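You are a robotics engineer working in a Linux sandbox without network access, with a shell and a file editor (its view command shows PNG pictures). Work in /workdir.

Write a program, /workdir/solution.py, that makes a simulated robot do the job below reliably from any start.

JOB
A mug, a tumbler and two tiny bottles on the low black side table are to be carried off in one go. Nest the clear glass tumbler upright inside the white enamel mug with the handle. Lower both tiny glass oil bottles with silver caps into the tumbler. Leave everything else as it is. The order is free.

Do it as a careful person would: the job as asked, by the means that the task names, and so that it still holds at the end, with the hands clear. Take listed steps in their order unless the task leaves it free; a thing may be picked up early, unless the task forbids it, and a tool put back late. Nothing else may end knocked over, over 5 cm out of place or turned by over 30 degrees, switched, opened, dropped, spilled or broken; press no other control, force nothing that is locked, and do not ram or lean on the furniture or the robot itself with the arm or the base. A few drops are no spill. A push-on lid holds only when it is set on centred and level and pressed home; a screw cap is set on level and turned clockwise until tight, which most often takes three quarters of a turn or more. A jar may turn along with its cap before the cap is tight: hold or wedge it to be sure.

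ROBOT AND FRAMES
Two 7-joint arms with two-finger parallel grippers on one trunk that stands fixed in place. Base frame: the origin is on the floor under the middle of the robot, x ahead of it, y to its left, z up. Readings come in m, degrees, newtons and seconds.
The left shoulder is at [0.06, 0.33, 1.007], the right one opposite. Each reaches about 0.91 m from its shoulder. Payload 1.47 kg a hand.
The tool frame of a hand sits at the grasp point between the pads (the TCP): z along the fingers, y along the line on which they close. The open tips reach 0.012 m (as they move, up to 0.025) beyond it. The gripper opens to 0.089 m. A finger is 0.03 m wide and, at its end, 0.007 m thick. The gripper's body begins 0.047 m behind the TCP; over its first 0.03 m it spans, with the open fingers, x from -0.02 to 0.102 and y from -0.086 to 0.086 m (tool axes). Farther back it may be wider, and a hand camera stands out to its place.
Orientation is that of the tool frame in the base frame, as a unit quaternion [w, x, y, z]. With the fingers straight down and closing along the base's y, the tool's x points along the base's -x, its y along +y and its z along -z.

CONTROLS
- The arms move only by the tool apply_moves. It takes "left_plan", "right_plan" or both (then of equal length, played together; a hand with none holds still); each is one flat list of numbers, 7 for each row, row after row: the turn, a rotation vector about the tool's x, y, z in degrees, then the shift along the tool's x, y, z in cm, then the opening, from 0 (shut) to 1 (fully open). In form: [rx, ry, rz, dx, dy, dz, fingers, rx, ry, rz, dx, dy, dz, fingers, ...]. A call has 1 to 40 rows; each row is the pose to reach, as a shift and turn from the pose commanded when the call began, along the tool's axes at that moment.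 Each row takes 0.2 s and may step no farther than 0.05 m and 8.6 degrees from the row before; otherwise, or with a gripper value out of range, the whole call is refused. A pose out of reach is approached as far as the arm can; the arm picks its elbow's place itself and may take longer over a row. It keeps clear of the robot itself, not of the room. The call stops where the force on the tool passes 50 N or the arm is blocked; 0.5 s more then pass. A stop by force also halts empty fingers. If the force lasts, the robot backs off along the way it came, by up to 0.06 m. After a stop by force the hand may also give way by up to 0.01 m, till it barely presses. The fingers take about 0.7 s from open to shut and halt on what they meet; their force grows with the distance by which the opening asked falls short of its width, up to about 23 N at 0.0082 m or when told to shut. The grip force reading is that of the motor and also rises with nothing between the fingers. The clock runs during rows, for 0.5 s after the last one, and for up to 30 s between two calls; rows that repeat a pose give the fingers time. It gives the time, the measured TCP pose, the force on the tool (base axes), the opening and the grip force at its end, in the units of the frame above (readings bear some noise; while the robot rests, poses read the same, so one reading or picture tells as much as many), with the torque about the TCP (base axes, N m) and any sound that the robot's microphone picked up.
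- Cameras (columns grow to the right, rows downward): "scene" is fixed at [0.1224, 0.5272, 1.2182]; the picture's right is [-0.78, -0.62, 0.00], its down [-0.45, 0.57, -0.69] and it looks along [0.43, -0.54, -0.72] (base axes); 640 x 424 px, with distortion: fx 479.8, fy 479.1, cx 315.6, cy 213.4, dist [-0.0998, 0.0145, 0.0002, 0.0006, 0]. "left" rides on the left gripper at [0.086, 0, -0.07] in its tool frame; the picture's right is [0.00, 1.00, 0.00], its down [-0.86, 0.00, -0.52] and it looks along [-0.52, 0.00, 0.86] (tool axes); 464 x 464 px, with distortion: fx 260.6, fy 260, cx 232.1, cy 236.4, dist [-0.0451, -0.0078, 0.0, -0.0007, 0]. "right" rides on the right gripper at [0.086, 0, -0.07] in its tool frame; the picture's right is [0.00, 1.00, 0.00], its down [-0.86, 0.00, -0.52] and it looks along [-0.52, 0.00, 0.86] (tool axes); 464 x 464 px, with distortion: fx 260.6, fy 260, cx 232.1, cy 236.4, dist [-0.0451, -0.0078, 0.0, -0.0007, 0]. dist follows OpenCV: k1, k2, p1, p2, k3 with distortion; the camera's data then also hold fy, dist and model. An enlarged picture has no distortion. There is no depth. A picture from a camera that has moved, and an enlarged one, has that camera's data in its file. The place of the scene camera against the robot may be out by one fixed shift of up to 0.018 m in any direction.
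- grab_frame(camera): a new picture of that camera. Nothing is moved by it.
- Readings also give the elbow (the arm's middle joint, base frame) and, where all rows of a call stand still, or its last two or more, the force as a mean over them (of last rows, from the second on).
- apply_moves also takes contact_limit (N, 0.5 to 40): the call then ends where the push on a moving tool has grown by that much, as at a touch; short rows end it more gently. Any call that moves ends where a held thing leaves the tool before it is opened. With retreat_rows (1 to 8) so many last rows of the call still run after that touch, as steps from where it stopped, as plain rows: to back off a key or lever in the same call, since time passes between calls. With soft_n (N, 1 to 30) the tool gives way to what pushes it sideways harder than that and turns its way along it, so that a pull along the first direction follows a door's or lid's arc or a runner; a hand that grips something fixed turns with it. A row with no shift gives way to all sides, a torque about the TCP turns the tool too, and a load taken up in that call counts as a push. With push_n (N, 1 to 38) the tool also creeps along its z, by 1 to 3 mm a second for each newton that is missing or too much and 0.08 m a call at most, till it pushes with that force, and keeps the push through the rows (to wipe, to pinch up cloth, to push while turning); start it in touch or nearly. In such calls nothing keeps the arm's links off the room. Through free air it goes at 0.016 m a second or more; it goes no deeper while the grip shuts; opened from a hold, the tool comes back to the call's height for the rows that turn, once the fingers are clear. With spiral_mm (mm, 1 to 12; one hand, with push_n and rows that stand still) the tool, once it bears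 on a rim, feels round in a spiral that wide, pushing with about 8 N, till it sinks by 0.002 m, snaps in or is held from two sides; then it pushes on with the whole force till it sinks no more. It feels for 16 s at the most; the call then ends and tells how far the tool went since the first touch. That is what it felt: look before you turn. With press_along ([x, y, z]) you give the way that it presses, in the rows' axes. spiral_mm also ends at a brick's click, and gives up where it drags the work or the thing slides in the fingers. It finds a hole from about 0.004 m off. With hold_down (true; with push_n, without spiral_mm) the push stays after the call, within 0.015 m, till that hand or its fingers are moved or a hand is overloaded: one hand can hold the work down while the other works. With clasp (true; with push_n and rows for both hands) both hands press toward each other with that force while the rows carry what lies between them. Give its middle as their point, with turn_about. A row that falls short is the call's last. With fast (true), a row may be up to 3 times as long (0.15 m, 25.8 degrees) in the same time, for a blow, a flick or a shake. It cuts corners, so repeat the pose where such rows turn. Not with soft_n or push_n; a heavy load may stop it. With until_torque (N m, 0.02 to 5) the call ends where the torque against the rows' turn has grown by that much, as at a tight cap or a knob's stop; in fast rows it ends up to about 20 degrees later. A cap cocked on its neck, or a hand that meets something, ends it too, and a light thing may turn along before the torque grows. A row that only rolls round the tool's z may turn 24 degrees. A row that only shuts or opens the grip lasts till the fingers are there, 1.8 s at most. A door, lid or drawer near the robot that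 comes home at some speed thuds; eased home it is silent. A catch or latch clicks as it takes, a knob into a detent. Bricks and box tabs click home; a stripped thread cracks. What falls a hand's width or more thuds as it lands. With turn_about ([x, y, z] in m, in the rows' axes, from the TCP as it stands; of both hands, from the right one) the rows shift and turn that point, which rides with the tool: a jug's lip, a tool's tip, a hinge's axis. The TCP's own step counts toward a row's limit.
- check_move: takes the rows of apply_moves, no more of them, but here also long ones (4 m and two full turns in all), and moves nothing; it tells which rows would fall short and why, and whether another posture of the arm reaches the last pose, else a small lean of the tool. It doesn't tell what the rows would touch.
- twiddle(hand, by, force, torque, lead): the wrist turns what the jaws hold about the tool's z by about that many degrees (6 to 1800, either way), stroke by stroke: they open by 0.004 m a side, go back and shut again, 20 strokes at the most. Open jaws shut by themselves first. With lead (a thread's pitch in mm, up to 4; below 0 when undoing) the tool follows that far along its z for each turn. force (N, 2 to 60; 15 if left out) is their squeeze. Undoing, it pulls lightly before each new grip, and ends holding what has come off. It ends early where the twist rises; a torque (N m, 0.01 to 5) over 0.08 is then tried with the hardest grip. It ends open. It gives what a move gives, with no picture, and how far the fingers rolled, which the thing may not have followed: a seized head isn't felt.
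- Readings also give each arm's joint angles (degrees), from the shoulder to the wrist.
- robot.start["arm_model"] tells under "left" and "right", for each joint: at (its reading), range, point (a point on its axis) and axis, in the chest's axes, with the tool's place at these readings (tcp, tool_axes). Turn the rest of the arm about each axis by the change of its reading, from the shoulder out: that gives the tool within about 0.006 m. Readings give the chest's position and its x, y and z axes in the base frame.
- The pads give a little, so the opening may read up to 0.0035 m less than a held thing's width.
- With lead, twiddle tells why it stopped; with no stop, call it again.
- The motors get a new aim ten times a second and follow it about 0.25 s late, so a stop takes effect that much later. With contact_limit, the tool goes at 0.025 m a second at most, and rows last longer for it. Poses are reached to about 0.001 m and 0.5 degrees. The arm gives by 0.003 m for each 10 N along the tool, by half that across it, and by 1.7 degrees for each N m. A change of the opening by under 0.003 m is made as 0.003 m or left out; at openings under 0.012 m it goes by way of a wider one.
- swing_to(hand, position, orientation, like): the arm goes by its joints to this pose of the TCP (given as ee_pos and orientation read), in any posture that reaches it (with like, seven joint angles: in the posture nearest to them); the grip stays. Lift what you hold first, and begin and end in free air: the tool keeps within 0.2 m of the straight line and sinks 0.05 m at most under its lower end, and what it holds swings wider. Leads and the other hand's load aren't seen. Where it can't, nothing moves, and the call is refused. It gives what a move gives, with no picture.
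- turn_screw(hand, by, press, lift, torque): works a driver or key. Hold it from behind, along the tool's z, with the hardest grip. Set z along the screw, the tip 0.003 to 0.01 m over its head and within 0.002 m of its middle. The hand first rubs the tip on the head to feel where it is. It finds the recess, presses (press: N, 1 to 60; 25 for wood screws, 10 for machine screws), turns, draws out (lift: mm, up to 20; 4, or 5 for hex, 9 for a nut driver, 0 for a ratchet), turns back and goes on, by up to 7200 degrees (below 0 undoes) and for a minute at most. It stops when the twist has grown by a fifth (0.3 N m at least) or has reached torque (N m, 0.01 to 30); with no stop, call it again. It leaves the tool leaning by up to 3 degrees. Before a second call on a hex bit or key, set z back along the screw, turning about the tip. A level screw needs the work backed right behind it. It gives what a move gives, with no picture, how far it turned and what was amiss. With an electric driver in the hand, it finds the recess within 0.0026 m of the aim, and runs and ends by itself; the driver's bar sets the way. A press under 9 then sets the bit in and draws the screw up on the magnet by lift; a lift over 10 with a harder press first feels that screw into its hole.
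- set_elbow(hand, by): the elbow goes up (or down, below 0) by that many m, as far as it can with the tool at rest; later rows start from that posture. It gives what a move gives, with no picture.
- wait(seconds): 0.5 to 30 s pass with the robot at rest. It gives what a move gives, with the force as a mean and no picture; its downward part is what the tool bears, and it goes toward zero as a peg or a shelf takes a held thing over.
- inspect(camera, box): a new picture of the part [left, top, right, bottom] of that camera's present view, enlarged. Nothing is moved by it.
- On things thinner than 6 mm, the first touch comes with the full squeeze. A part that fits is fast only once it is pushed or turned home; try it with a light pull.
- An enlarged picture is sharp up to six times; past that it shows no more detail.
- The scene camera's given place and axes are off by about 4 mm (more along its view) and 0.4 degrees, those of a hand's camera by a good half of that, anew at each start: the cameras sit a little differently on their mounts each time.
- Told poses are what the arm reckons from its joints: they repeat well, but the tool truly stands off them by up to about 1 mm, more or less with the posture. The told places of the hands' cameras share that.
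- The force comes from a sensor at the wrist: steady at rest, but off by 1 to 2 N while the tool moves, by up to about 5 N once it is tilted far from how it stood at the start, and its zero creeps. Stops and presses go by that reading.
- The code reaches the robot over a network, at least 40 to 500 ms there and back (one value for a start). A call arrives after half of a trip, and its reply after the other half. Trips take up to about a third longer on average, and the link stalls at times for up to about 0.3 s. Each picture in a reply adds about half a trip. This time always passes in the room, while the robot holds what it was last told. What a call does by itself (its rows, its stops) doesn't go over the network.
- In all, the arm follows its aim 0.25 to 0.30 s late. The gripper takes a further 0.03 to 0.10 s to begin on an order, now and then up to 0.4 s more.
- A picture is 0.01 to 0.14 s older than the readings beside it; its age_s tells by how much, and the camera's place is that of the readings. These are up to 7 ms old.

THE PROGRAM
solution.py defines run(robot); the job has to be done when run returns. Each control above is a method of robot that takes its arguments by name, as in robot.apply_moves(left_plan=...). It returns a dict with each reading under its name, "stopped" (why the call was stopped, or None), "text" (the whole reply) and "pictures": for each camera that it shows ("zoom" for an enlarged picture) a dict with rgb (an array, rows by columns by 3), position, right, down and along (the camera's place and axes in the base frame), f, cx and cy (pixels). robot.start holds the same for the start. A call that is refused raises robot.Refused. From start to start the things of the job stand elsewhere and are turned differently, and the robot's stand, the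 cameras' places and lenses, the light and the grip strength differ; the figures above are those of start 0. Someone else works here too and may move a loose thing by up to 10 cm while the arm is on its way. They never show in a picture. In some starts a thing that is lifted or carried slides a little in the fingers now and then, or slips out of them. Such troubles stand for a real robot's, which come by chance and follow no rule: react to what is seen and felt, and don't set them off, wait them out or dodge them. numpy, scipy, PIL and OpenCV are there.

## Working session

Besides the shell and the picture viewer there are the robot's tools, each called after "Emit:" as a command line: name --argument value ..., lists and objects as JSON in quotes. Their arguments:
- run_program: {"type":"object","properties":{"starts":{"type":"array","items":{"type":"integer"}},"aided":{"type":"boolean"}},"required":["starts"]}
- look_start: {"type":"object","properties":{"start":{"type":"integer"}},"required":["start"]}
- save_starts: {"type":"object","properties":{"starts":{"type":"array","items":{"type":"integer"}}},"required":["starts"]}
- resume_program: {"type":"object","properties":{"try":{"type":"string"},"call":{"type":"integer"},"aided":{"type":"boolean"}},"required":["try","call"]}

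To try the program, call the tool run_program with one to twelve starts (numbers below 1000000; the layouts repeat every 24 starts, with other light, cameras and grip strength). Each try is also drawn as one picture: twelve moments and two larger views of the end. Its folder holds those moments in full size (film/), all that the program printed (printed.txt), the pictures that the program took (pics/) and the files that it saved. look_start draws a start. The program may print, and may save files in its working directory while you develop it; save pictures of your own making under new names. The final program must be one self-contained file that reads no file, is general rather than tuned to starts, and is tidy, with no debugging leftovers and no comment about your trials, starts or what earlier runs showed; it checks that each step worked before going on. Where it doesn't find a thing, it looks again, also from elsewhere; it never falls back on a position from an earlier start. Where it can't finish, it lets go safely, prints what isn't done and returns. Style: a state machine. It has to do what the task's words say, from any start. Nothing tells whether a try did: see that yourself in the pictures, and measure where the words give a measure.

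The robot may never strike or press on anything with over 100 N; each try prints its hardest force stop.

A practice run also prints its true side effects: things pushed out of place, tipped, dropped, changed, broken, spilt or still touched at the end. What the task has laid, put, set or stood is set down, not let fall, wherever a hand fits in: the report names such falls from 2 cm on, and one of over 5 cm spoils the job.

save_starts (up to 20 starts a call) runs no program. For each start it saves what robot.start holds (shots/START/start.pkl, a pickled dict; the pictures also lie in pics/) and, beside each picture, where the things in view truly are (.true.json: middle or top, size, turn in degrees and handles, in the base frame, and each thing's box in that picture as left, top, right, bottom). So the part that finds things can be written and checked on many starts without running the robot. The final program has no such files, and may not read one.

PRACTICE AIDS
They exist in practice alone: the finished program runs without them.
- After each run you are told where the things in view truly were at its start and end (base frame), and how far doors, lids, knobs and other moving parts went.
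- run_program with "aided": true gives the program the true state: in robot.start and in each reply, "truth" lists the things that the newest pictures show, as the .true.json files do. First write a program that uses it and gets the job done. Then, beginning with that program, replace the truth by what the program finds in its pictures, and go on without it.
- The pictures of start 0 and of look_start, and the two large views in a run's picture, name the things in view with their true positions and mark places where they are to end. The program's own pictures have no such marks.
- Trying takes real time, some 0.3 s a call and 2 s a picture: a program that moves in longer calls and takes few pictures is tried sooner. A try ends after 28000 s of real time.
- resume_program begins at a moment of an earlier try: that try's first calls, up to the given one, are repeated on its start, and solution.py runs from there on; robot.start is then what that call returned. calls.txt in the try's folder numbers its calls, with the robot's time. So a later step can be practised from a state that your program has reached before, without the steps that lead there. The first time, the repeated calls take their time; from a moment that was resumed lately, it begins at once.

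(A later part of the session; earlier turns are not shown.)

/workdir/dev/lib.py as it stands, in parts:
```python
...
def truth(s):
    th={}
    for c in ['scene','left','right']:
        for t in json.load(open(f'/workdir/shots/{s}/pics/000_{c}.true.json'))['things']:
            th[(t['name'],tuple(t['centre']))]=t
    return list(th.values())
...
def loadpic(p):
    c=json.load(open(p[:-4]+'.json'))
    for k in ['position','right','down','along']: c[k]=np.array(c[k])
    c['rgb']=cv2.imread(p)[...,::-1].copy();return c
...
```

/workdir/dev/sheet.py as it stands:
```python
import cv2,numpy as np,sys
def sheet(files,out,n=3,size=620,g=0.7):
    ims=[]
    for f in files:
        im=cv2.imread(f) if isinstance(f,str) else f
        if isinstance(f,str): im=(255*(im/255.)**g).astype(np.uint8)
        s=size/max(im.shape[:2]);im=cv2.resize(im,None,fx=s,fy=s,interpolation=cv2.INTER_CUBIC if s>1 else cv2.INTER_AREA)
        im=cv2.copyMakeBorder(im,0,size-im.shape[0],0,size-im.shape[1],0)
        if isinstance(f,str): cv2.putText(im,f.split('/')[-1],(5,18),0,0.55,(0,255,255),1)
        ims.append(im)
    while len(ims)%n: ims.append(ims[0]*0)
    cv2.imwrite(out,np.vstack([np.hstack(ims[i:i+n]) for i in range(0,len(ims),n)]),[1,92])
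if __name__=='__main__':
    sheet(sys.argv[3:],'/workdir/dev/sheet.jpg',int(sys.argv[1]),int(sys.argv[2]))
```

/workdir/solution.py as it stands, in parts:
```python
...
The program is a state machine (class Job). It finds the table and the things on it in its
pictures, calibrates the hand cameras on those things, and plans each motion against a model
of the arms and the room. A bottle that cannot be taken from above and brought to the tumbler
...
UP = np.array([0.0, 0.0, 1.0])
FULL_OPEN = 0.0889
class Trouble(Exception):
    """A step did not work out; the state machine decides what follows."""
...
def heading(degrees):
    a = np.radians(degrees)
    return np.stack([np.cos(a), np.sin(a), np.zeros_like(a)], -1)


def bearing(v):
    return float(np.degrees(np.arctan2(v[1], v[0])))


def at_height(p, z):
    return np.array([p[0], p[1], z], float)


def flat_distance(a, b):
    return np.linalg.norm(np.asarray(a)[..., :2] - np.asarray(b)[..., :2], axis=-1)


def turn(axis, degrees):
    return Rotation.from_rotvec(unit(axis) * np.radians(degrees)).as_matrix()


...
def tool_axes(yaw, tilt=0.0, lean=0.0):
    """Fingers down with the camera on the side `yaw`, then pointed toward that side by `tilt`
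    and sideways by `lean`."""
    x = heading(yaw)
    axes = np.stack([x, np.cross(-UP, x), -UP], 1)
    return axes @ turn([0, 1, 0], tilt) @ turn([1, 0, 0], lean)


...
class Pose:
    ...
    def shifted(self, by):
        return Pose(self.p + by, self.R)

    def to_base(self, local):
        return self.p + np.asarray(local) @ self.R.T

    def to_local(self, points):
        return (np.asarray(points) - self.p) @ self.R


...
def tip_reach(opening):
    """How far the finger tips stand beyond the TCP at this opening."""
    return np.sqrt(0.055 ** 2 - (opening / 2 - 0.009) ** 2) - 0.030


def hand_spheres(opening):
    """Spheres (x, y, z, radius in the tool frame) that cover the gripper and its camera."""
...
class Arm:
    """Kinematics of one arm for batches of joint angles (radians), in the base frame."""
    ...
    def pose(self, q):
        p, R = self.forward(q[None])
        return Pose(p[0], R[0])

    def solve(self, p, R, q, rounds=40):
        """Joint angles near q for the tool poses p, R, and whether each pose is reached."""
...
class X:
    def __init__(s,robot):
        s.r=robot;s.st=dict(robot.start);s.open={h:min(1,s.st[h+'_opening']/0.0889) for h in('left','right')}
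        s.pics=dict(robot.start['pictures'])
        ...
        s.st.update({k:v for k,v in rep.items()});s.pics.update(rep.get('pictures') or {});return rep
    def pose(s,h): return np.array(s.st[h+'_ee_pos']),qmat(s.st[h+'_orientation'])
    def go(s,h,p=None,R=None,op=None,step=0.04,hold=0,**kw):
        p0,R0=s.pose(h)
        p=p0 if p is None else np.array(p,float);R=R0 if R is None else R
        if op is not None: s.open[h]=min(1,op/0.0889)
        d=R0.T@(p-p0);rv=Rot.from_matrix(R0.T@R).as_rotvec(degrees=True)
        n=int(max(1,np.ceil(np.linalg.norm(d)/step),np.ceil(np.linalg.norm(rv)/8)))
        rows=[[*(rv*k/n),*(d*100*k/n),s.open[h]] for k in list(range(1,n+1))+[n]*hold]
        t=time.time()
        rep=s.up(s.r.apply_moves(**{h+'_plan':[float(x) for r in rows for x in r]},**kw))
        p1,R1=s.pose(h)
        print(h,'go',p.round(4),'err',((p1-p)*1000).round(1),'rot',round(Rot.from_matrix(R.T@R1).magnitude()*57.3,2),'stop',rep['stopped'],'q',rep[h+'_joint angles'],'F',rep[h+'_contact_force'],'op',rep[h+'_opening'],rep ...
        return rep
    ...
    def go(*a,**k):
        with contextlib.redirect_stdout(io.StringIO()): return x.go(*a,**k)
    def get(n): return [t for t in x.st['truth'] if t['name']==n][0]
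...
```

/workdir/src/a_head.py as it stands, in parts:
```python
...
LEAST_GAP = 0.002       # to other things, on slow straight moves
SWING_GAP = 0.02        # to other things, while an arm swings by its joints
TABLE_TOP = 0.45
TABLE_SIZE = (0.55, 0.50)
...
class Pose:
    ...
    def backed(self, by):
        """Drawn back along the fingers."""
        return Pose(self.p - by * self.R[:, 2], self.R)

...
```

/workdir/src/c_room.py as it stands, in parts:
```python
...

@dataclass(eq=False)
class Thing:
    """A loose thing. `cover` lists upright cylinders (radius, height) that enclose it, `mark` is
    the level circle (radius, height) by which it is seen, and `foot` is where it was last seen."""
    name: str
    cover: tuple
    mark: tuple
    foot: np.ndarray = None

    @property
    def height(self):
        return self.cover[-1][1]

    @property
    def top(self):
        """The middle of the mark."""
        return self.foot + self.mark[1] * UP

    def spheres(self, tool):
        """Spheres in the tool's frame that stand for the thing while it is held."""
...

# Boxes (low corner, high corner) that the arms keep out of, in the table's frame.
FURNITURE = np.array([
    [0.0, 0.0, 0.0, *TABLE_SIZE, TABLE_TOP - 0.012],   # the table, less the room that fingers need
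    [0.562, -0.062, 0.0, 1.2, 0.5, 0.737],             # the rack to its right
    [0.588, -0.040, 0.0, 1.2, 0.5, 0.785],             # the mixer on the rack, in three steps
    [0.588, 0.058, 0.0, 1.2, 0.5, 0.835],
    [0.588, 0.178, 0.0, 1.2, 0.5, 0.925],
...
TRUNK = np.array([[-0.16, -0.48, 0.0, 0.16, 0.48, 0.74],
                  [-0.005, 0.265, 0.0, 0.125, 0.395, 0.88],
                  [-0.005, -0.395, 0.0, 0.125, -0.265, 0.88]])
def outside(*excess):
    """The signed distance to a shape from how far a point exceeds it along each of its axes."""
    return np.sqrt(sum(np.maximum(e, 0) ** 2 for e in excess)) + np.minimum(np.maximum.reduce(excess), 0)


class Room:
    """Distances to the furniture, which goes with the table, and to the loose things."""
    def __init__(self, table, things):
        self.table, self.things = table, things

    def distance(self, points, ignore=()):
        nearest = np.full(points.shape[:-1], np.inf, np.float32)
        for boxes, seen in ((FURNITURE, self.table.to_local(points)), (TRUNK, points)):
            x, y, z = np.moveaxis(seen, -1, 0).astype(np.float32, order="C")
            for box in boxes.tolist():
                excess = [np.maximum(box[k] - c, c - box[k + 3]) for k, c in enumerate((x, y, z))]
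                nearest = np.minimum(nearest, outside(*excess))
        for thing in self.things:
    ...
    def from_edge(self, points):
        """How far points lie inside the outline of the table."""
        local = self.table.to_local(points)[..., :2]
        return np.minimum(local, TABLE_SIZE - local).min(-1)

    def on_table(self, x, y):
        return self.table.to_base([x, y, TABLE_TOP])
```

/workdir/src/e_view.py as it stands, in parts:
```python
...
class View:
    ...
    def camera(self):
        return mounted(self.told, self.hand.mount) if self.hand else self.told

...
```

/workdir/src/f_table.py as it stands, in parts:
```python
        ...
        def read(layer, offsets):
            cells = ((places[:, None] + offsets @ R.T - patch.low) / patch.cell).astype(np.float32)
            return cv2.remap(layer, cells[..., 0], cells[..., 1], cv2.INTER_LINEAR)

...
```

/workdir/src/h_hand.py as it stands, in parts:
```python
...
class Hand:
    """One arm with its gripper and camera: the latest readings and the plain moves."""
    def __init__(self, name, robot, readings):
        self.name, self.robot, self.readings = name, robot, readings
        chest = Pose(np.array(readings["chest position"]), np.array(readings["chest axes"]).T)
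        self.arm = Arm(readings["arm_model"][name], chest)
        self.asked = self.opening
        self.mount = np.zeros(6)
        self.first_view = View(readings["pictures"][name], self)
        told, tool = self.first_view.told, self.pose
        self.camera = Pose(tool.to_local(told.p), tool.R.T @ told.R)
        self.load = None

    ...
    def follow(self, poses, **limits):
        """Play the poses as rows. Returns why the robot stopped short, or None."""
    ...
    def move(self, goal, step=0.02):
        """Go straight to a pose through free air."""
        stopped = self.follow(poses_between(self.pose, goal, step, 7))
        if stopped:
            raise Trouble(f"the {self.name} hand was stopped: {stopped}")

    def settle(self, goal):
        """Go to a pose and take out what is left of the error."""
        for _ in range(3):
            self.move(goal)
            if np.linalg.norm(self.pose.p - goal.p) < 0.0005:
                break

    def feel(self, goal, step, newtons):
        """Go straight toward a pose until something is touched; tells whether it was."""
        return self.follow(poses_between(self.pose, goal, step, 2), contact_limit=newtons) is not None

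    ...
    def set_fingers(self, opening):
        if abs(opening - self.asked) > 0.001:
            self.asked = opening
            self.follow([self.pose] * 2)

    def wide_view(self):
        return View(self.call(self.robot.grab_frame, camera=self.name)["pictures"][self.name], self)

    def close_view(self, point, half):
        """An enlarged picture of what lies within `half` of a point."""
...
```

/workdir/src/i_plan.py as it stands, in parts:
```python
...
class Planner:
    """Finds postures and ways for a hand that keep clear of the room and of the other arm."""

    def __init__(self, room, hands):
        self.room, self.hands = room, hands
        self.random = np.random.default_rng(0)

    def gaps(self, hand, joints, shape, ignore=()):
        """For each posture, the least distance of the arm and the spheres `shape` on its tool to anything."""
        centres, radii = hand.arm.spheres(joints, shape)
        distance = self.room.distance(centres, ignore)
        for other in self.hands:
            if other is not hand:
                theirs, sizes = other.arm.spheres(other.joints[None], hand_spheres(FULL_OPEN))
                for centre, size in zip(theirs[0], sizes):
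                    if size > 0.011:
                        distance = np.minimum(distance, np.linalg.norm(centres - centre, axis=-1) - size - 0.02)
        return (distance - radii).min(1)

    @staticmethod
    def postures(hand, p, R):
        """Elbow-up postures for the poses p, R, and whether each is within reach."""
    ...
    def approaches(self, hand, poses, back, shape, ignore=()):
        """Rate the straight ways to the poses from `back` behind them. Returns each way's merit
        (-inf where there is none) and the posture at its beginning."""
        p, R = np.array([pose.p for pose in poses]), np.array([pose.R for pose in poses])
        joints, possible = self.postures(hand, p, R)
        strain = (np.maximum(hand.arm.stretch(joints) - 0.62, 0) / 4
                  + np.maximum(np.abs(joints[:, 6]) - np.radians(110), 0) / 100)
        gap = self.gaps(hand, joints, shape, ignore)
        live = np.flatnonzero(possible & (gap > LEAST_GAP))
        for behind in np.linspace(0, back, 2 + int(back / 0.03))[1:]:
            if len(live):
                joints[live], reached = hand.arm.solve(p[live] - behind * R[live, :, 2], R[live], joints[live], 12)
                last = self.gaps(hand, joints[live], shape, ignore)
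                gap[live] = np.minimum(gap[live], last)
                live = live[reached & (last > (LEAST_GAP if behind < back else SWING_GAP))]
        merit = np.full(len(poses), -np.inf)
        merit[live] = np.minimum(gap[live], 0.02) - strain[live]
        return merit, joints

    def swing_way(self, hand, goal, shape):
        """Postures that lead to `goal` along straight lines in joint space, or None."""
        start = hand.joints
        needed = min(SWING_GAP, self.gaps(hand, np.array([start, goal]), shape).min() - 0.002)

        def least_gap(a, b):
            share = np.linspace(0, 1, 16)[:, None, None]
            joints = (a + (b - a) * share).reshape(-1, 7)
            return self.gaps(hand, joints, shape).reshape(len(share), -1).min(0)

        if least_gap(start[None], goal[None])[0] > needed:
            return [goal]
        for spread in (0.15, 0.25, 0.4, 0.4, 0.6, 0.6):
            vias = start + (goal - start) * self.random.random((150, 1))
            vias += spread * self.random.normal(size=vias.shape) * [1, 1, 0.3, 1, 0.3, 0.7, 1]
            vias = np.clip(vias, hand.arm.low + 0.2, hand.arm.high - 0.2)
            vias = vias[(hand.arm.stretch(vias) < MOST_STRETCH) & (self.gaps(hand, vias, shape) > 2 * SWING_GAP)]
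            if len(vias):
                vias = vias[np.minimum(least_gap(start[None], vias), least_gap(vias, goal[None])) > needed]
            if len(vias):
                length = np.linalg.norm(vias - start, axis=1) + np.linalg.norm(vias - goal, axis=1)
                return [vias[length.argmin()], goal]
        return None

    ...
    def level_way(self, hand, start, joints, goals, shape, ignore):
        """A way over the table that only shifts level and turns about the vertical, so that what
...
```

```bash
cd /workdir/src
python3 - <<'E'
p='/workdir/src/i_plan.py';s=open(p).read()
s=s.replace('''    def gaps(self, hand, joints, shape, ignore=()):
        """For each posture, the least distance of the arm and the spheres `shape` on its tool to anything."""
        centres, radii = hand.arm.spheres(joints, shape)
        distance = self.room.distance(centres, ignore)
        for other in self.hands:
            if other is not hand:
                theirs, sizes = other.arm.spheres(other.joints[None], hand_spheres(FULL_OPEN))
                for centre, size in zip(theirs[0], sizes):
                    if size > 0.011:
                        distance = np.minimum(distance, np.linalg.norm(centres - centre, axis=-1) - size - 0.02)
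        return (distance - radii).min(1)
''','''    def gaps(self, hand, joints, shape, ignore=(), other=None):
        """For each posture, the least distance from the arm and the spheres `shape` on its tool
        to the room and, if it is given, to the other arm."""
        centres, radii = hand.arm.spheres(joints, shape)
        distance = self.room.distance(centres, ignore)
        if other:
            theirs, sizes = other.arm.spheres(other.joints[None], hand_spheres(other.opening))
            for centre, size in zip(theirs[0][sizes > 0.011], sizes[sizes > 0.011]):
                distance = np.minimum(distance, np.linalg.norm(centres - centre, axis=-1) - size - 0.03)
        return (distance - radii).min(1)
''')
s=s.replace('''    def __init__(self, room, hands):
        self.room, self.hands = room, hands
''','''    def __init__(self, room):
        self.room = room
''')
s=s.replace('''    def swing_way(self, hand, goal, shape):
        """Postures that lead to `goal` along straight lines in joint space, or None."""
        start = hand.joints
        needed = min(SWING_GAP, self.gaps(hand, np.array([start, goal]), shape).min() - 0.002)

        def least_gap(a, b):
            share = np.linspace(0, 1, 16)[:, None, None]
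            joints = (a + (b - a) * share).reshape(-1, 7)
            return self.gaps(hand, joints, shape).reshape(len(share), -1).min(0)

        if least_gap(start[None], goal[None])[0] > needed:
            return [goal]
''','''    def swing_way(self, hand, goal, other):
        """Postures that take the empty hand to `goal` along straight lines in joint space, or None."""
        start, shape = hand.joints, hand_spheres(hand.opening)

        def least_gap(a, b, steps=24):
            joints = (a + (b - a) * np.linspace(0, 1, steps)[:, None, None]).reshape(-1, 7)
            return self.gaps(hand, joints, shape, other=other).reshape(steps, -1).min(0)

        needed = min(SWING_GAP, least_gap(start, goal, 2)[0] - 0.002)
        if least_gap(start, goal)[0] > needed:
            return [goal]
''')
s=s.replace('''(self.gaps(hand, vias, shape) > 2 * SWING_GAP)]''','''(least_gap(vias, vias, 1) > 2 * SWING_GAP)]''')
s=s.replace('''least_gap(start[None], vias), least_gap(vias, goal[None]))''','''least_gap(start, vias), least_gap(vias, goal))''')
s=s.replace("for k in","for k in")
s=s.replace('''        gap = self.gaps(hand, joints, shape, ignore)
        live = np.flatnonzero(possible & (gap > LEAST_GAP))
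''','''        gap = self.gaps(hand, joints, shape, ignore)
        live = np.flatnonzero(possible & (gap > (LEAST_GAP if back else SWING_GAP)))
''')
s=s.replace("np.linspace(0, back, 2 + int(back / 0.03))[1:]","np.linspace(0, back, 1 + int(np.ceil(back / 0.03)))[1:]")
open(p,'w').write(s)

p='/workdir/src/c_room.py';s=open(p).read()
s=s.replace('''# Boxes (low corner''','''@dataclass(eq=False)
class Bottle(Thing):
    body_grip: float = 0.0     # the height at which slanted fingers take its body
    cap_grip: float = 0.0      # the height of the finger tips when they take its cap from above


def the_things():
    """The things of the job, then the two tall ones that stand in the way."""
    return (Thing("mug", ((0.046, 0.081), (0.078, 0.066)), (0.0435, 0.079)),
            Thing("tumbler", ((0.041, 0.092),), (0.0387, 0.092)),
            Bottle("tall bottle", ((0.012, 0.040), (0.008, 0.050)), (0.0065, 0.050), None, 0.030, 0.039),
            Bottle("short bottle", ((0.012, 0.022), (0.008, 0.028)), (0.0065, 0.028), None, 0.020, 0.022),
            Thing("tube", ((0.025, 0.10), (0.036, 0.183)), (0.023, 0.03)),
            Thing("massager", ((0.048, 0.11), (0.035, 0.135), (0.018, 0.16), (0.012, 0.275)), (0.009, 0.258)))


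# Boxes (low corner''',1)
s=s.replace('''        return self.cover[-1][1]
''','''        return max(height for _, height in self.cover)
''')
s=s.replace('''        self.table, self.things = table, things

    def distance(self, points, ignore=()):
        nearest = np.full(points.shape[:-1], np.inf, np.float32)
        for boxes, seen in ((FURNITURE, self.table.to_local(points)), (TRUNK, points)):
''','''        self.table, self.things = table, things

    def distance(self, points, ignore=()):
        """A thing that has not been seen may stand anywhere on the table."""
        unseen = max((thing.height for thing in self.things if thing.foot is None), default=-TABLE_TOP)
        furniture = np.vstack([FURNITURE, [0, 0, 0, *TABLE_SIZE, TABLE_TOP + unseen]])
        nearest = np.full(points.shape[:-1], np.inf, np.float32)
        for boxes, seen in ((furniture, self.table.to_local(points)), (TRUNK, points)):
''')
open(p,'w').write(s)
E
cat > k_job.py <<'E'
# ---------------------------------------------------------------- the job

SQUEEZE = 0.009         # asked under a thing's width for the full grip
NESTED_FOOT = 0.021     # the nested tumbler's foot over the table
GLASS_FLOOR = 0.011     # the tumbler's inner floor over its foot
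DEEPEST_TIPS = 0.049    # how far the nearly shut fingers fit into the tumbler
OFF_MIDDLE = 0.016      # where a bottle stands in the tumbler
LOOK_BACK = 0.055       # how far behind a grasp the hand takes its last look


@dataclass
class Transfer:
    """What is to be picked up, how it may be gripped and where it may go."""
    thing: Thing
    grasps: list            # tool poses
    width: float            # of the part that is gripped
    opening: float          # of the fingers while they close in and draw back
    back: float             # length of the straight way to and from the thing
    carry_height: float     # of the thing's foot
    aims: object            # tool axes -> [(place for the thing's foot, merit of that place)]
    into: tuple = ()        # the things that it goes into


@dataclass
class Load:
    """What a hand holds: where it was taken, its foot in the tool's frame and the opening on it."""
    transfer: Transfer
    grasp: Pose
    offset: np.ndarray
    opening: float


class Job:
    """The state machine. Each state is a method that returns the next state, or None at the end."""

    def __init__(self, robot):
        readings = dict(robot.start)
        self.hands = [Hand(name, robot, readings) for name in ("left", "right")]
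        self.things = the_things()
        self.mug, self.tumbler, self.tall, self.short = self.things[:4]
        self.room = Room(None, self.things)
        self.planner = Planner(self.room)
        self.sight = Sight(robot, self.hands, self.room)
        self.resting = set()
        self.troubles = 0

    def run(self):
        state = self.orient
        while state:
            try:
                state = state()
            except Moved as news:
                print(news)
                state = self.choose
            except Trouble as trouble:
                print(f"{state.__name__}: {trouble}")
                self.troubles += 1
                state = self.recover if self.troubles < 2 else None

    # ------------------------------------------------------------ states

    def orient(self):
        self.sight.find_table()
        return self.survey

    def survey(self):
        views = []
        for hand in self.hands[::-1]:
            self.use(hand)
            for x, y, side in SURVEY[hand.name][::1 if hand.joints[6] < 0 else -1]:
                self.go_to_viewpoint(hand, self.room.on_table(x, y), side)
                views.append(hand.wide_view())
        self.sight.find_things(views)
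        return self.choose

    def choose(self):
        if not self.nested():
            return self.nest
        waiting = [bottle for bottle in (self.short, self.tall) if not self.inside(bottle)]
        if not waiting:
            return self.check
        self.awkward = [bottle for bottle in waiting[::-1] if not self.best_grasp(self.lowering(bottle))]
        return self.fetch if self.awkward else self.lower

    def nest(self):
        tumbler, mug = self.tumbler, self.mug
        tcp = tumbler.top + (tip_reach(0.079) - 0.024) * UP
        transfer = Transfer(tumbler, [Pose(tcp, tool_axes(yaw)) for yaw in range(0, 360, 10)],
                            0.080, FULL_OPEN, 0.09, mug.top[2] + 0.014,
                            lambda R: [(mug.foot + NESTED_FOOT * UP, 0.0)], (mug,))
        hand = self.pick_up(transfer)
        self.carry(hand)
        seat = self.placing(hand, mug.foot + NESTED_FOOT * UP)
        hand.settle(seat.shifted((mug.mark[1] - NESTED_FOOT + 0.004) * UP))
        if not hand.feel(seat.shifted(0.006 * UP), 0.003, 8.0):
            hand.feel(seat.shifted(-0.008 * UP), 0.001, 6.0)
        print("seat error", hand.pose.p - seat.p, hand.force)
        self.let_go(hand, FULL_OPEN)
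        hand.move(hand.pose.backed(0.03))
        self.sight.confirm(hand, tumbler)
        self.sight.confirm(hand, mug)
        return self.choose

    def fetch(self):
        spots = self.free_spots()
        for bottle in self.awkward:
            grip = bottle.foot + bottle.body_grip * UP
            axes = [tool_axes(yaw, tilt) for yaw in range(0, 360, 10) for tilt in (30, 40, 50, 60)]
            transfer = Transfer(bottle, [Pose(grip - (tip_reach(0.024) - 0.008) * R[:, 2], R) for R in axes],
                                0.024, 0.038, 0.12, TABLE_TOP + 0.012, lambda R: spots)
            if self.best_grasp(transfer):
                break
        hand = self.pick_up(transfer)
        self.carry(hand)
        self.sight.held(hand)
        self.set_down(hand, TABLE_TOP)
        self.let_go(hand, transfer.opening)
        self.sight.confirm(hand, bottle)
        hand.move(hand.pose.backed(transfer.back - LOOK_BACK))
        return self.choose

    def lower(self):
        bottle = self.tall if self.inside(self.short) else self.short
        transfer = self.lowering(bottle)
        hand = self.pick_up(transfer)
        self.carry(hand)
        floor = self.placing(hand, transfer.aims(hand.pose.R)[0][0])
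        deepest = self.tumbler.top[2] - DEEPEST_TIPS + tip_reach(hand.opening)
        hand.settle(Pose(at_height(floor.p, hand.pose.p[2]), floor.R))
        lowest = Pose(at_height(floor.p, max(floor.p[2] - 0.005, deepest)), floor.R)
        if not hand.feel(lowest.shifted(0.009 * UP), 0.005, 3.0):
            hand.feel(lowest, 0.001, 2.5)
        print("bottle over floor", hand.pose.p - floor.p, hand.force)
        self.let_go(hand, transfer.width + 0.005)
        hand.move(hand.pose.backed(0.05))
        hand.set_fingers(FULL_OPEN)
        self.sight.confirm(hand, bottle)
        return self.choose

    def check(self):
        return self.leave

    def leave(self):
        for hand in self.hands:
            self.rest(hand)
        return None

    def recover(self):
        return None

    # ------------------------------------------------------------ what is where

    def nested(self):
        return (flat_distance(self.tumbler.foot, self.mug.foot) < 0.008
                and self.tumbler.foot[2] < TABLE_TOP + NESTED_FOOT + 0.008)

    def inside(self, bottle):
        return flat_distance(bottle.foot, self.tumbler.foot) < 0.03

    def lowering(self, bottle):
        """The transfer of a bottle by its cap to one side of the tumbler's floor, clear of the other bottle."""
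        other = self.tall if bottle is self.short else self.short
        side = 1 if bottle is self.short else -1

        def aims(R):
            foot = self.tumbler.foot + GLASS_FLOOR * UP + side * OFF_MIDDLE * heading(bearing(R[:, 0]))
            return [(foot, 2 * min(flat_distance(foot, other.foot), 0.032))]

        tcp = bottle.foot + (bottle.cap_grip + tip_reach(0.016)) * UP
        grasps = [Pose(tcp - side * 0.006 * heading(yaw), tool_axes(yaw)) for yaw in range(0, 360, 15)]
        return Transfer(bottle, grasps, 0.016, 0.034, 0.09, self.tumbler.top[2] + 0.012, aims,
                        (self.mug, self.tumbler) + (other,) * bool(self.inside(other)))

    def free_spots(self):
        """Bare places on the table that the hand which reaches the tumbler can reach from above."""
        spots = np.array([self.room.on_table(x, y) for x in np.arange(0.05, 0.5, 0.025)
                          for y in np.arange(0.06, 0.2, 0.025)])
        space = np.minimum(self.room.distance(spots + 0.10 * UP, self.things[2:4]) - 0.03, self.sight.bare_around(spots))
        for bottle in (self.tall, self.short):
            space = np.minimum(space, flat_distance(spots, bottle.foot) - 0.035)
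        spots, space = spots[space > 0.025], space[space > 0.025]
        hand = min(self.hands, key=lambda hand: flat_distance(hand.arm.shoulder, self.tumbler.foot))
        poses = [Pose(spot + 0.047 * UP, tool_axes(yaw)) for spot in spots for yaw in range(0, 360, 45)]
        merit = self.planner.approaches(hand, poses, 0.09, hand_spheres(0.034))[0].reshape(len(spots), -1).max(1)
        merit += 0.3 * np.minimum(space, 0.05) + 0.2 * np.minimum(self.room.from_edge(spots), 0.1)
        return [(spots[k], merit[k]) for k in np.argsort(-merit)[:24] if np.isfinite(merit[k])]

    # ------------------------------------------------------------ moving the empty hand

    def swing(self, hand, joints):
        other = self.hands[hand is self.hands[0]]
        way = self.planner.swing_way(hand, joints, other)
        if way is None:
            raise Trouble(f"no clear way for the {hand.name} arm")
        self.resting.discard(hand)
        for goal in way:
            start = hand.joints
            pieces = int(np.abs(goal - start)[:6].max() / np.radians(60)) + 1
            for k in range(1, pieces + 1):
                hand.swing(start + (goal - start) * k / pieces)

    def swing_to_best(self, hand, poses, wishes):
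        merit, joints = self.planner.approaches(hand, poses, 0, hand_spheres(FULL_OPEN))
        merit = merit + wishes
        if not np.isfinite(merit.max()):
            raise Trouble(f"the {hand.name} hand finds no free pose")
        self.swing(hand, joints[merit.argmax()])

    def rest(self, hand):
        if hand not in self.resting:
            wish = 0 if hand.name == "left" else -30
            yaws = wish + np.arange(-45, 46, 15)
            poses = [Pose(at_height(hand.arm.shoulder + 0.31 * heading(yaw), 0.95), tool_axes(yaw)) for yaw in yaws]
            self.swing_to_best(hand, poses, -1e-5 * np.abs(yaws - wish))
            self.resting.add(hand)

    def use(self, hand):
        """Get the other hand out of the way."""
        self.rest(self.hands[hand is self.hands[0]])

    def go_to_viewpoint(self, hand, target, side):
        """Look down on a point, with the camera turned by about `side` from straight out."""
        poses, wishes = [], []
        for off, tilt, distance in itertools.product(range(-60, 61, 15), (10, 20, 30, 40, 50), (0.38, 0.44, 0.5)):
            R = tool_axes(bearing(target - hand.arm.shoulder) + side + off, tilt)
            poses.append(Pose(target - R @ (hand.camera.p + distance * hand.camera.R[:, 2]), R))
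            wishes.append(-2e-4 * (abs(off) + abs(tilt - 25)) - 0.1 * distance)
        self.swing_to_best(hand, poses, np.array(wishes))

    # ------------------------------------------------------------ moving a thing

    def route(self, hand, transfer, start, joints, offset):
        """The level way from the lifted pose to over the best aim that can be reached, or None."""
        thing = transfer.thing
        finals, wishes = [], []
        for spin in range(-120, 121, 15):
            R = turn(UP, spin) @ start.R
            for foot, wish in transfer.aims(R):
                finals.append(Pose(foot - R @ offset, R))
                wishes.append(wish - 3e-5 * abs(spin))
        if not finals:
            return None
        merit = wishes + self.planner.approaches(hand, finals, transfer.back, hand_spheres(transfer.opening),
                                                 (thing, *transfer.into))[0]
        goals = [Pose(at_height(finals[k].p, start.p[2]), finals[k].R)
                 for k in np.argsort(-merit)[:6] if np.isfinite(merit[k])]
        shape = np.vstack([hand_spheres(transfer.width), thing.spheres(Pose(thing.foot - start.R @ offset, start.R))])
        return goals and self.planner.level_way(hand, start, joints, goals, shape, (thing,))

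    def best_grasp(self, transfer):
        """The hand, the grasp and the posture behind it from which the whole transfer can be made."""
        thing, options = transfer.thing, []
        for hand in self.hands:
            merit, joints = self.planner.approaches(hand, transfer.grasps, transfer.back,
                                                    hand_spheres(transfer.opening), (thing,))
            merit -= 0.001 * np.abs(joints - hand.joints).max(1)
            options += [(merit[k], hand, transfer.grasps[k], joints[k])
                        for k in np.argsort(-merit)[:6] if np.isfinite(merit[k])]
        for merit, hand, grasp, joints in sorted(options, key=lambda option: -option[0]):
            lifted = grasp.shifted((transfer.carry_height - thing.foot[2]) * UP)
            there, reached = hand.arm.solve(lifted.p[None], lifted.R[None], joints[None])
            if reached[0] and self.route(hand, transfer, lifted, there[0], grasp.to_local(thing.foot)):
                print("grasp", thing.name, hand.name, round(merit, 4), round(bearing(grasp.R[:, 0]) + 45), round(np.degrees(np.arccos(-grasp.R[2, 2]))), np.degrees(joints).round())
                return hand, grasp, joints
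        return None

    def pick_up(self, transfer):
        thing = transfer.thing
        choice = self.best_grasp(transfer)
        if choice is None:
            raise Trouble(f"no hand can take the {thing.name} to where it belongs")
        hand, grasp, joints = choice
        self.use(hand)
        self.swing(hand, joints)
        hand.asked = transfer.opening
        hand.move(grasp.backed(LOOK_BACK))
        planned = thing.foot
        self.sight.confirm(hand, thing)
        grasp = grasp.shifted(thing.foot - planned)
        hand.settle(grasp.backed(LOOK_BACK - 0.01))
        if hand.feel(grasp, 0.005, 4.0):
            raise Trouble(f"the fingers met something on their way to the {thing.name}")
        hand.settle(grasp)
        hand.set_fingers(transfer.width - SQUEEZE)
        print("grip", hand.opening, hand.readings[hand.name + "_grip_force"], hand.force, hand.pose.p - grasp.p)
        hand.load = Load(transfer, grasp, hand.pose.to_local(thing.foot), hand.opening)
        if not -0.0045 < hand.opening - transfer.width < 0.002:
            raise Trouble(f"the fingers did not close on the {thing.name} as they should")
        hand.move(grasp.shifted((transfer.carry_height - thing.foot[2]) * UP), 0.012)
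        self.require_load(hand)
        return hand

    def require_load(self, hand):
        if abs(hand.opening - hand.load.opening) > 0.004:
            raise Trouble(f"the {hand.load.transfer.thing.name} slipped out of the fingers")

    def carry(self, hand):
        load = hand.load
        way = self.route(hand, load.transfer, hand.pose, hand.joints, load.offset)
        if not way:
            raise Trouble(f"no way to carry the {load.transfer.thing.name}")
        stopped = hand.follow(way)
        self.require_load(hand)
        if stopped:
            raise Trouble(f"the {hand.name} hand was stopped: {stopped}")
        hand.move(way[-1])
        if load.transfer.into:
            self.sight.confirm(hand, load.transfer.into[-1 if load.transfer.thing is self.tumbler else 1])

    @staticmethod
    def placing(hand, foot):
        """The tool's pose that brings the load's foot to this place."""
        R = hand.pose.R
        R = turn(UP, bearing((R @ hand.load.grasp.R.T)[:, 0])) @ hand.load.grasp.R
        return Pose(foot - R @ hand.load.offset, R)

    def set_down(self, hand, height):
        down = self.placing(hand, at_height(hand.pose.to_base(hand.load.offset), height))
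        if not (hand.feel(down.shifted(0.004 * UP), 0.003, 3.0) or hand.feel(down.shifted(-0.006 * UP), 0.001, 2.5)):
            raise Trouble(f"the {hand.load.transfer.thing.name} found nothing to stand on")
        print("set down", hand.pose.p - down.p, hand.force)

    def let_go(self, hand, opening):
        thing = hand.load.transfer.thing
        thing.foot = hand.pose.to_base(hand.load.offset)
        hand.load = None
        hand.set_fingers(opening)
        hand.move(hand.pose.backed(LOOK_BACK), 0.01)


def run(robot):
    Job(robot).run()
E
mkdir -p ../dev/stub; cat > ../dev/stub/j_sight.py <<'E'
SURVEY = {"left": ((0.30, 0.15, -100), (0.14, 0.14, 0), (0.20, 0.22, 100)),
          "right": ((0.35, 0.10, -100), (0.47, 0.10, 0), (0.42, 0.18, 100))}


class Moved(Trouble):
    pass


class Sight:
    def __init__(self, robot, hands, room):
        self.hands, self.room = hands, room
        self.readings = hands[0].readings
        self.known = {}

    def absorb(self):
        for t in self.readings.get("truth", []):
            n = t["name"]
            if n == "small oil bottle":
                n = "tall bottle" if t["size"][2] > 0.03 else "short bottle"
            n = {"enamel mug": "mug"}.get(n, n)
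            if "foot_top_z" in t:
                c = np.array([*t["centre"][:2], t["foot_top_z"][0]])
                if n == "mug":
                    c = c - 0.016 * heading(t["yaw"])
                self.known[n] = (c, t["tilt"])

    def find_table(self):
        self.absorb()
        R = turn(UP, -45)
        self.room.table = Pose(at_height(self.known["mug"][0], 0) - R @ [0.085, 0.258, 0], R)

    def find_things(self, views):
        for t in self.room.things:
            t.foot = self.known[t.name][0] if t.name in self.known else None
        self.room.things[2].foot = self.room.on_table(0.479, 0.143)
        self.room.things[3].foot = self.room.on_table(0.519, 0.127)
        self.room.things[4].foot = self.room.on_table(0.35, 0.098)
        self.room.things[5].foot = self.room.on_table(0.496, 0.213)

    def confirm(self, hand, thing):
        hand.close_view(thing.top, thing.mark[0] + 0.025)
        self.absorb()
        new = self.known[thing.name][0]
        print("confirm", thing.name, (1000 * (new - thing.foot)).round(1), "tilt", self.known[thing.name][1])
        far = flat_distance(new, thing.foot) > 0.015
        thing.foot = new
        if far and not hand.load:
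            hand.move(hand.pose.backed(0.05))
            raise Moved("moved " + thing.name)

    def held(self, hand):
        thing = hand.load.transfer.thing
        hand.close_view(hand.pose.to_base(hand.load.offset) + thing.mark[1] * UP, thing.mark[0] + 0.025)

    def bare_around(self, spots):
        return flat_distance(spots, self.room.on_table(0.127, 0.118)) - 0.04
E
cat > ../dev/build.py <<'E'
import glob,sys,os
files={os.path.basename(f):f for f in glob.glob('/workdir/src/*.py')}
for extra in sys.argv[1:]:
    files[os.path.basename(extra)]=extra
s=''.join(open(files[k]).read() for k in sorted(files))
open('/workdir/solution.py','w').write(s)
print(len(s.splitlines()),'lines')
E
cat > ../dev/fake.py <<'E'
"""kinematic fake robot for dry runs of the planner"""
import sys,time
from lib import *
exec(open('/workdir/solution.py').read())
class Fake:
    class Refused(Exception): pass
    def __init__(s,n):
        s.start=start(n);s.n=n;s.start['truth']=truth(n);s.st=dict(s.start)
        ch=Pose(np.array(s.st['chest position']),np.array(s.st['chest axes']).T)
        s.arm={h:Arm(s.st['arm_model'][h],ch) for h in('left','right')};s.log=[];s.t=0
    def put(s,h,q):
        P=s.arm[h].pose(q);s.st[h+'_ee_pos']=P.p.tolist();s.st[h+'_orientation']=np.roll(Rot.from_matrix(P.R).as_quat(),1).tolist();s.st[h+'_joint angles']=np.degrees(q).tolist();s.st['stopped']=None
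    def swing_to(s,hand,position,orientation,like):
        s.put(hand,np.radians(like));s.log.append('s');return dict(s.st)
    def apply_moves(s,left_plan=None,right_plan=None,contact_limit=None):
        h='left' if left_plan else 'right';rows=np.reshape(left_plan or right_plan,(-1,7))
        q=np.radians(s.st[h+'_joint angles']);P=s.arm[h].pose(q)
        assert len(rows)<=40
        pr=np.zeros(7)
        for r in rows:
            assert np.linalg.norm(r[3:6]-pr[3:6])<5 and (Rot.from_rotvec(r[:3],degrees=True).inv()*Rot.from_rotvec(pr[:3],degrees=True)).magnitude()*57.3<8.6
            pr=r
            q,ok=s.arm[h].solve(P.to_base(r[3:6]/100)[None],(P.R@Rot.from_rotvec(r[:3],degrees=True).as_matrix())[None],q[None]);q=q[0]
            if not ok[0]: print('   SHORT',h)
        s.put(h,q);o=rows[-1,6]*FULL_OPEN
        s.st[h+'_opening']=o+0.008 if min(abs(o-w+SQUEEZE) for w in(0.08,0.024,0.016))<1e-4 else o
        if contact_limit==2.5: s.st['stopped']='touch'
        s.log.append('m');return dict(s.st)
    def grab_frame(s,camera): s.log.append('G');return dict(s.st)
    def inspect(s,camera,box): s.log.append('Z');return dict(s.st,pictures={'zoom':s.start['pictures'][camera]})
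def confirm(self,hand,thing):
    if thing.name.endswith('bottle') and thing.foot[2]<0.455: thing.foot[2]=0.45
    if thing.name=='tumbler' and thing.foot[2]>0.455: thing.foot[2]=0.471
Sight.confirm=confirm
if __name__=='__main__':
  for n in map(int,sys.argv[1:]):
    t=time.time();f=Fake(n);print('=== start',n);j=Job(f);j.run()
    print(''.join(f.log),round(time.time()-t,1))
E
cd ../dev; python3 build.py stub/j_sight.py; timeout 550 python3 fake.py 0 1 2>&1 | tail -60
```

```text
1094 lines
=== start 0
nest: no hand can take the tumbler to where it belongs
ssGsGsGsssGsGsG 0.9
=== start 1
grasp tumbler left 0.0187 -25 0 [ 22.  36.  -0. 145.   0.  -1. -48.]
grip 0.07900000000000001 0.0 [0. 0. 0.] [-4.35674594e-05  1.72235728e-05 -2.42839838e-06]
seat error [-1.76929177e-06 -3.67590413e-07 -7.99992202e-03] [0. 0. 0.]
fetch: no hand can take the short bottle to where it belongs
ssGsGsGssssGsGsGssmmmmmmmmmmmmmm 3.8
```

```bash
cd /workdir/dev; cat > d1.py <<'E'
from fake import *
oa=Planner.approaches
def ap(self,hand,poses,back,shape,ignore=()):
    m,j=oa(self,hand,poses,back,shape,ignore)
    p, R = np.array([pose.p for pose in poses]), np.array([pose.R for pose in poses])
    q,ok=self.postures(hand,p,R);g=self.gaps(hand,q,shape,ignore)
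    if back: print(' ap',hand.name,len(poses),'ik',ok.sum(),'gap',(ok&(g>0.002)).sum(),g[ok].max().round(4) if ok.any() else None,'fin',np.isfinite(m).sum(),m.max().round(4))
    return m,j
Planner.approaches=ap
oc=Planner.can_follow
def cf(self,hand,joints,poses,shape,ignore):
    r=oc(self,hand,joints,poses,shape,ignore);print('  can_follow',len(poses),r);return r
Planner.can_follow=cf
for n in map(int,sys.argv[1:]):
    f=Fake(n);j=Job(f);j.run()
    print([(t.name,j.room.table.to_local(t.foot).round(3)) for t in j.things])
E
python3 d1.py 0 1 | cut -c1-400 | head -70
```

```text
 ap left 36 ik 36 gap 32 0.0409 fin 32 0.02
 ap right 36 ik 36 gap 32 0.0409 fin 32 0.02
 ap left 17 ik 17 gap 17 0.0268 fin 0 -inf
 ap left 17 ik 17 gap 17 0.0309 fin 0 -inf
 ap left 17 ik 17 gap 17 0.0263 fin 0 -inf
 ap right 17 ik 0 gap 0 None fin 0 -inf
 ap right 17 ik 0 gap 0 None fin 0 -inf
 ap right 17 ik 0 gap 0 None fin 0 -inf
 ap right 17 ik 0 gap 0 None fin 0 -inf
 ap right 17 ik 0 gap 0 None fin 0 -inf
 ap right 17 ik 0 gap 0 None fin 0 -inf
 ap left 17 ik 17 gap 17 0.0263 fin 0 -inf
 ap left 17 ik 17 gap 17 0.0263 fin 0 -inf
 ap left 17 ik 17 gap 17 0.0263 fin 0 -inf
nest: no hand can take the tumbler to where it belongs
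[('mug', array([0.085, 0.258, 0.45 ])), ('tumbler', array([0.249, 0.189, 0.45 ])), ('tall bottle', array([0.479, 0.143, 0.45 ])), ('short bottle', array([0.519, 0.127, 0.45 ])), ('tube', array([0.35 , 0.098, 0.45 ])), ('massager', array([0.496, 0.213, 0.45 ]))]
 ap left 36 ik 36 gap 24 0.0283 fin 24 0.02
 ap right 36 ik 36 gap 24 0.0283 fin 24 0.02
 ap left 17 ik 17 gap 17 0.047 fin 17 0.02
  can_follow 17 True
grasp tumbler left 0.0187 -25 0 [ 22.  36.  -0. 145.   0.  -1. -48.]
grip 0.07900000000000001 0.0 [0. 0. 0.] [-4.35674594e-05  1.72235728e-05 -2.42839838e-06]
 ap left 17 ik 17 gap 17 0.047 fin 17 0.02
  can_follow 17 True
seat error [-1.76929177e-06 -3.67590413e-07 -7.99992202e-03] [0. 0. 0.]
 ap left 24 ik 24 gap 0 0.0019 fin 0 -inf
 ap right 24 ik 0 gap 0 None fin 0 -inf
 ap left 24 ik 24 gap 0 -0.0186 fin 0 -inf
 ap right 24 ik 0 gap 0 None fin 0 -inf
 ap left 240 ik 240 gap 173 0.0346 fin 132 0.02
 ap left 144 ik 65 gap 5 0.005 fin 0 -inf
 ap right 144 ik 30 gap 5 0.005 fin 0 -inf
 ap left 144 ik 54 gap 0 -0.0013 fin 0 -inf
 ap right 144 ik 28 gap 0 -0.0013 fin 0 -inf
 ap left 144 ik 54 gap 0 -0.0013 fin 0 -inf
 ap right 144 ik 28 gap 0 -0.0013 fin 0 -inf
fetch: no hand can take the short bottle to where it belongs
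[('mug', array([0.085, 0.258, 0.45 ])), ('tumbler', array([0.085, 0.258, 0.471])), ('tall bottle', array([0.479, 0.143, 0.45 ])), ('short bottle', array([0.519, 0.127, 0.45 ])), ('tube', array([0.35 , 0.098, 0.45 ])), ('massager', array([0.496, 0.213, 0.45 ]))]
```

```bash
cd /workdir/dev; cat > d2.py <<'E'
from fake import *
def why(j,hand,q,shape,ignore):
    global FURNITURE,TRUNK
    C,r=hand.arm.spheres(q[None],shape);C=C[0];out=[]
    for nm,boxes,P in(('F',FURNITURE,j.room.table.to_local(C)),('T',TRUNK,C)):
        for i,b in enumerate(boxes):
            d=outside(*[np.maximum(b[k]-P[:,k],P[:,k]-b[k+3]) for k in range(3)])-r;out.append((round(float(d.min()),3),nm+str(i),int(d.argmin())-13))
    for t in j.things:
        if t in ignore: continue
        for ra,h in t.cover:
            d=outside(flat_distance(C,t.foot)-ra,C[:,2]-t.foot[2]-h)-r;out.append((round(float(d.min()),3),t.name+str(h),int(d.argmin())-13))
    return sorted(out)[:3]
if __name__=='__main__':
    f=Fake(0);j=Job(f);j.orient();j.survey()
    L,Rh=j.hands
    for z in(0.555,0.645):
        q,ok=j.planner.postures(L,at_height(j.mug.foot,z)[None],tool_axes(-20)[None]);print(np.degrees(q).round(),why(j,L,q[0],hand_spheres(0.0889),j.things[:2]))
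    b=j.tall
    for yaw in range(40,121,10):
      for tilt in(20,30,40,50,60):
        R=tool_axes(yaw-45,tilt);P=Pose(b.foot+b.body_grip*UP-(tip_reach(0.024)-0.008)*R[:,2],R);o=[]
        for back in(0,0.03,0.06,0.09,0.12,0.16):
            q,ok=j.planner.postures(Rh,P.backed(back).p[None],R[None]);o.append(why(j,Rh,q[0],hand_spheres(0.038),(b,))[0])
        if o[0][0]>-0.003: print(yaw,tilt,ok[0],*o)
    print(hand_spheres(0.038).round(3)[[0,3,12,14,15,16,17,18,38,39,40,41,42,43,44,45,46]])
E
python3 d2.py
```

```text
[[  7.  52.  -0. 129.   0.  -1. -13.]] [(0.026, 'F8', -9), (0.038, 'F7', 8), (0.047, 'T1', -13)]
[[  7.  34.  -0. 137.  -0.   8. -13.]] [(0.006, 'F8', -9), (0.047, 'T1', -13), (0.095, 'F6', 41)]
60 50 True (-0.002, 'tube0.183', 17) (-0.015, 'tube0.183', 15) (-0.024, 'tube0.183', 15) (-0.014, 'tube0.183', 15) (0.004, 'tube0.183', 15) (0.026, 'tube0.183', 8)
70 30 True (-0.001, 'massager0.135', 41) (0.005, 'tube0.183', 15) (-0.003, 'tube0.183', 15) (-0.007, 'tube0.183', 15) (0.006, 'tube0.183', 15) (0.031, 'tube0.183', 14)
70 40 True (0.004, 'short bottle0.022', 19) (-0.004, 'tube0.183', 15) (-0.007, 'tube0.183', 15) (-0.003, 'tube0.183', 15) (0.009, 'tube0.183', 15) (0.033, 'tube0.183', 14)
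70 50 True (0.001, 'tube0.183', 15) (-0.007, 'tube0.183', 15) (-0.004, 'tube0.183', 15) (0.009, 'tube0.183', 15) (0.028, 'tube0.183', 15) (0.046, 'tube0.183', 8)
80 30 True (-0.001, 'massager0.135', 41) (0.008, 'tube0.183', 15) (0.006, 'tube0.183', 15) (0.008, 'tube0.183', 15) (0.019, 'tube0.183', 15) (0.027, 'F1', 34)
80 40 True (0.002, 'short bottle0.022', 19) (0.006, 'tube0.183', 15) (0.01, 'tube0.183', 15) (0.019, 'tube0.183', 15) (0.029, 'F1', 34) (0.033, 'F1', 34)
80 50 True (0.002, 'short bottle0.022', 19) (0.008, 'tube0.183', 15) (0.018, 'tube0.183', 15) (0.029, 'F1', 34) (0.033, 'F1', 34) (0.038, 'F1', 34)
80 60 True (0.003, 'short bottle0.022', 20) (0.012, 'tube0.183', 15) (0.026, 'tube0.183', 15) (0.032, 'F1', 34) (0.036, 'F1', 34) (0.043, 'F1', 34)
90 30 True (-0.001, 'massager0.135', 41) (0.006, 'F1', 34) (0.006, 'F1', 34) (0.006, 'F1', 34) (0.006, 'F1', 34) (0.006, 'F1', 34)
90 40 True (0.002, 'short bottle0.022', 19) (0.006, 'F1', 34) (0.006, 'F1', 34) (0.006, 'F1', 34) (0.006, 'F1', 34) (0.006, 'F1', 34)
90 50 True (0.002, 'short bottle0.022', 20) (0.006, 'F1', 34) (0.006, 'F1', 34) (0.006, 'F1', 34) (0.006, 'F1', 34) (0.006, 'F1', 34)
100 30 True (0.0, 'F1', 34) (-0.003, 'F1', 34) (-0.005, 'F1', 34) (-0.008, 'F1', 34) (-0.01, 'F1', 34) (-0.014, 'F1', 34)
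100 40 True (-0.002, 'F1', 34) (-0.005, 'F1', 34) (-0.008, 'F1', 34) (-0.012, 'F1', 34) (-0.015, 'F1', 34) (-0.02, 'F1', 34)
[[-0.01  -0.023  0.019  0.005]
 [-0.01  -0.023 -0.008  0.005]
 [-0.008 -0.03  -0.022  0.01 ]
 [ 0.    -0.045 -0.037  0.012]
 [ 0.    -0.065 -0.059  0.012]
 [ 0.    -0.03  -0.068  0.027]
 [ 0.    -0.022 -0.1    0.035]
 [ 0.    -0.012 -0.132  0.04 ]
 [ 0.     0.    -0.068  0.027]
 [-0.04   0.    -0.105  0.028]
 [ 0.    -0.044 -0.165  0.015]
 [ 0.088  0.    -0.076  0.022]
 [ 0.066  0.    -0.094  0.012]
 [ 0.048  0.    -0.108  0.012]
 [ 0.     0.    -0.17   0.041]
 [ 0.     0.    -0.205  0.045]
 [ 0.     0.    -0.245  0.052]]
```

```bash
cd /workdir/dev; grep -h " go " ../runs/00[4567]_start13/printed.txt | cut -c1-200 | awk 'NR%3==0' | head -30; python3 sheet.py 3 620 ../shots/{2,4,6,12,14,18}/pics/000_scene.png
```

```text
right go [ 0.4596 -0.2501  0.8403] err [0.  0.1 0. ] rot 0.0 stop None q [-75.5, 53.3, 93.4, 135.0, -60.2, 67.1, -175.5] F [0.1, -0.2, -0.2] op 0.04 0.0 clk 6.0 pics [] 2.1
right go [ 0.45 -0.3   0.84] err [-0.1  0.2 -0.4] rot 0.28 stop None q [-87.1, 45.5, 94.9, 139.3, -55.0, 60.5, -135.3] F [0.3, -0.2, -0.3] op 0.0888 0.2 clk 14.0 pics [] 2.3
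left go [0.482 0.084 0.636] err [ 0.1  1.6 -0.4] rot 0.35 stop None q [3.6, 47.0, 23.0, 117.3, -43.9, 24.4, -163.7] F [-0.2, 0.2, 0.4] op 0.0888 0.1 clk 20.2 pics [] 2.7
left go [0.4674 0.2822 0.63  ] err [ 0.7  0.3 -0.3] rot 0.28 stop None q [-7.9, 38.5, 8.7, 134.0, -34.7, 9.8, -146.8] F [0.3, 0.5, 0.7] op 0.0888 0.1 clk 26.4 pics [] 4.7
right go [ 0.5805 -0.1421  0.68  ] err [-0.4  1.2  0.6] rot 0.09 stop None q [-29.9, 68.3, 59.3, 101.3, -71.3, 57.4, -150.1] F [-0.3, -0.3, -0.2] op 0.0888 0.0 clk 33.2 pics [] 2.9
left go [0.482  0.084  0.5405] err [-0.5  0.3 -0.4] rot 0.39 stop None q [31.7, 59.2, -0.8, 111.2, 6.3, 9.6, 125.1] F [-0.1, 0.4, 0.2] op 0.0888 0.0 clk 15.8 pics [] 3.5
left go [0.482 0.084 0.64 ] err [-0.9  0.4  0.3] rot 0.21 stop None q [32.9, 41.8, -2.2, 120.6, 4.3, 17.7, 127.3] F [-0.1, 0.2, -2.5] op 0.0791 27.9 clk 22.7 pics [] 5.0
left go [0.4674 0.2822 0.555 ] err [ 0.6  0.5 49.2] rot 0.29 stop stopped in row 11 (left hand): the force on the tool changed by as much as was asked; the commanded pose now lies on the row's line, a
left go [0.4674 0.2822 0.586 ] err [0.  0.  0.8] rot 0.57 stop None q [8.7, 45.8, -0.8, 132.4, 5.2, 1.8, 103.3] F [-2.1, 0.6, 0.0] op 0.0791 27.5 clk 36.2 pics [] 7.5
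left go [0.4674 0.2822 0.568 ] err [0.3 0.2 0.7] rot 0.29 stop None q [8.0, 49.4, -0.3, 130.6, 5.4, 0.0, 102.6] F [-0.9, 0.4, 1.8] op 0.0791 27.9 clk 42.5 pics [] 7.2
left go [0.4668 0.2823 0.5622] err [ 0.4 -0.3  0.1] rot 0.16 stop None q [7.6, 50.6, 0.1, 129.9, 5.4, -0.5, 102.0] F [0.1, 0.2, 0.1] op 0.0883 0.1 clk 48.0 pics [] 4.3
left go [0.467 0.28  0.561] err [-0.1  0.5  0.7] rot 0.38 stop None q [7.8, 50.8, 0.4, 129.9, 7.2, -0.9, 101.1] F [0.0, 0.1, 0.3] op 0.0161 0.2 clk 54.4 pics [] 3.5
left go [0.466  0.2859 0.595 ] err [ 0.2 -0.3  0.1] rot 0.54 stop None q [9.0, 44.1, -1.1, 133.4, 8.0, 2.6, 99.9] F [-0.1, -0.1, 0.4] op 0.0161 0.0 clk 63.8 pics [] 2.4
left go [0.466  0.2859 0.575 ] err [-0.6  0.3  0. ] rot 0.24 stop None q [7.9, 48.0, -0.1, 131.6, 9.3, 0.6, 98.4] F [-0.1, 0.0, 0.3] op 0.0161 0.0 clk 73.9 pics [] 5.0
left go [0.4649 0.2918 0.523 ] err [ 0.7  0.3 15.7] rot 0.39 stop stopped in row 25 (left hand): the force on the tool changed by as much as was asked; the commanded pose now lies on the row's line, a
left go [0.467 0.28  0.561] err [-0.4  0.  -0.3] rot 0.39 stop None q [9.0, 51.0, 0.2, 129.6, 12.0, -0.6, 97.6] F [-0.3, 0.1, 0.2] op 0.0239 0.0 clk 88.4 pics [] 3.4
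left go [0.4649 0.2918 0.595 ] err [0.1 0.2 0.5] rot 0.39 stop None q [8.3, 44.0, -0.7, 133.8, 12.5, 2.2, 95.7] F [0.0, 0.0, 0.2] op 0.0239 0.0 clk 96.4 pics [] 1.8
left go [0.4649 0.2918 0.575 ] err [-0.8  0.2 -0.2] rot 0.34 stop None q [8.0, 48.1, -0.1, 131.7, 13.4, 0.3, 94.8] F [-0.1, 0.2, 0.3] op 0.0239 0.1 clk 104.2 pics [] 4.0
```

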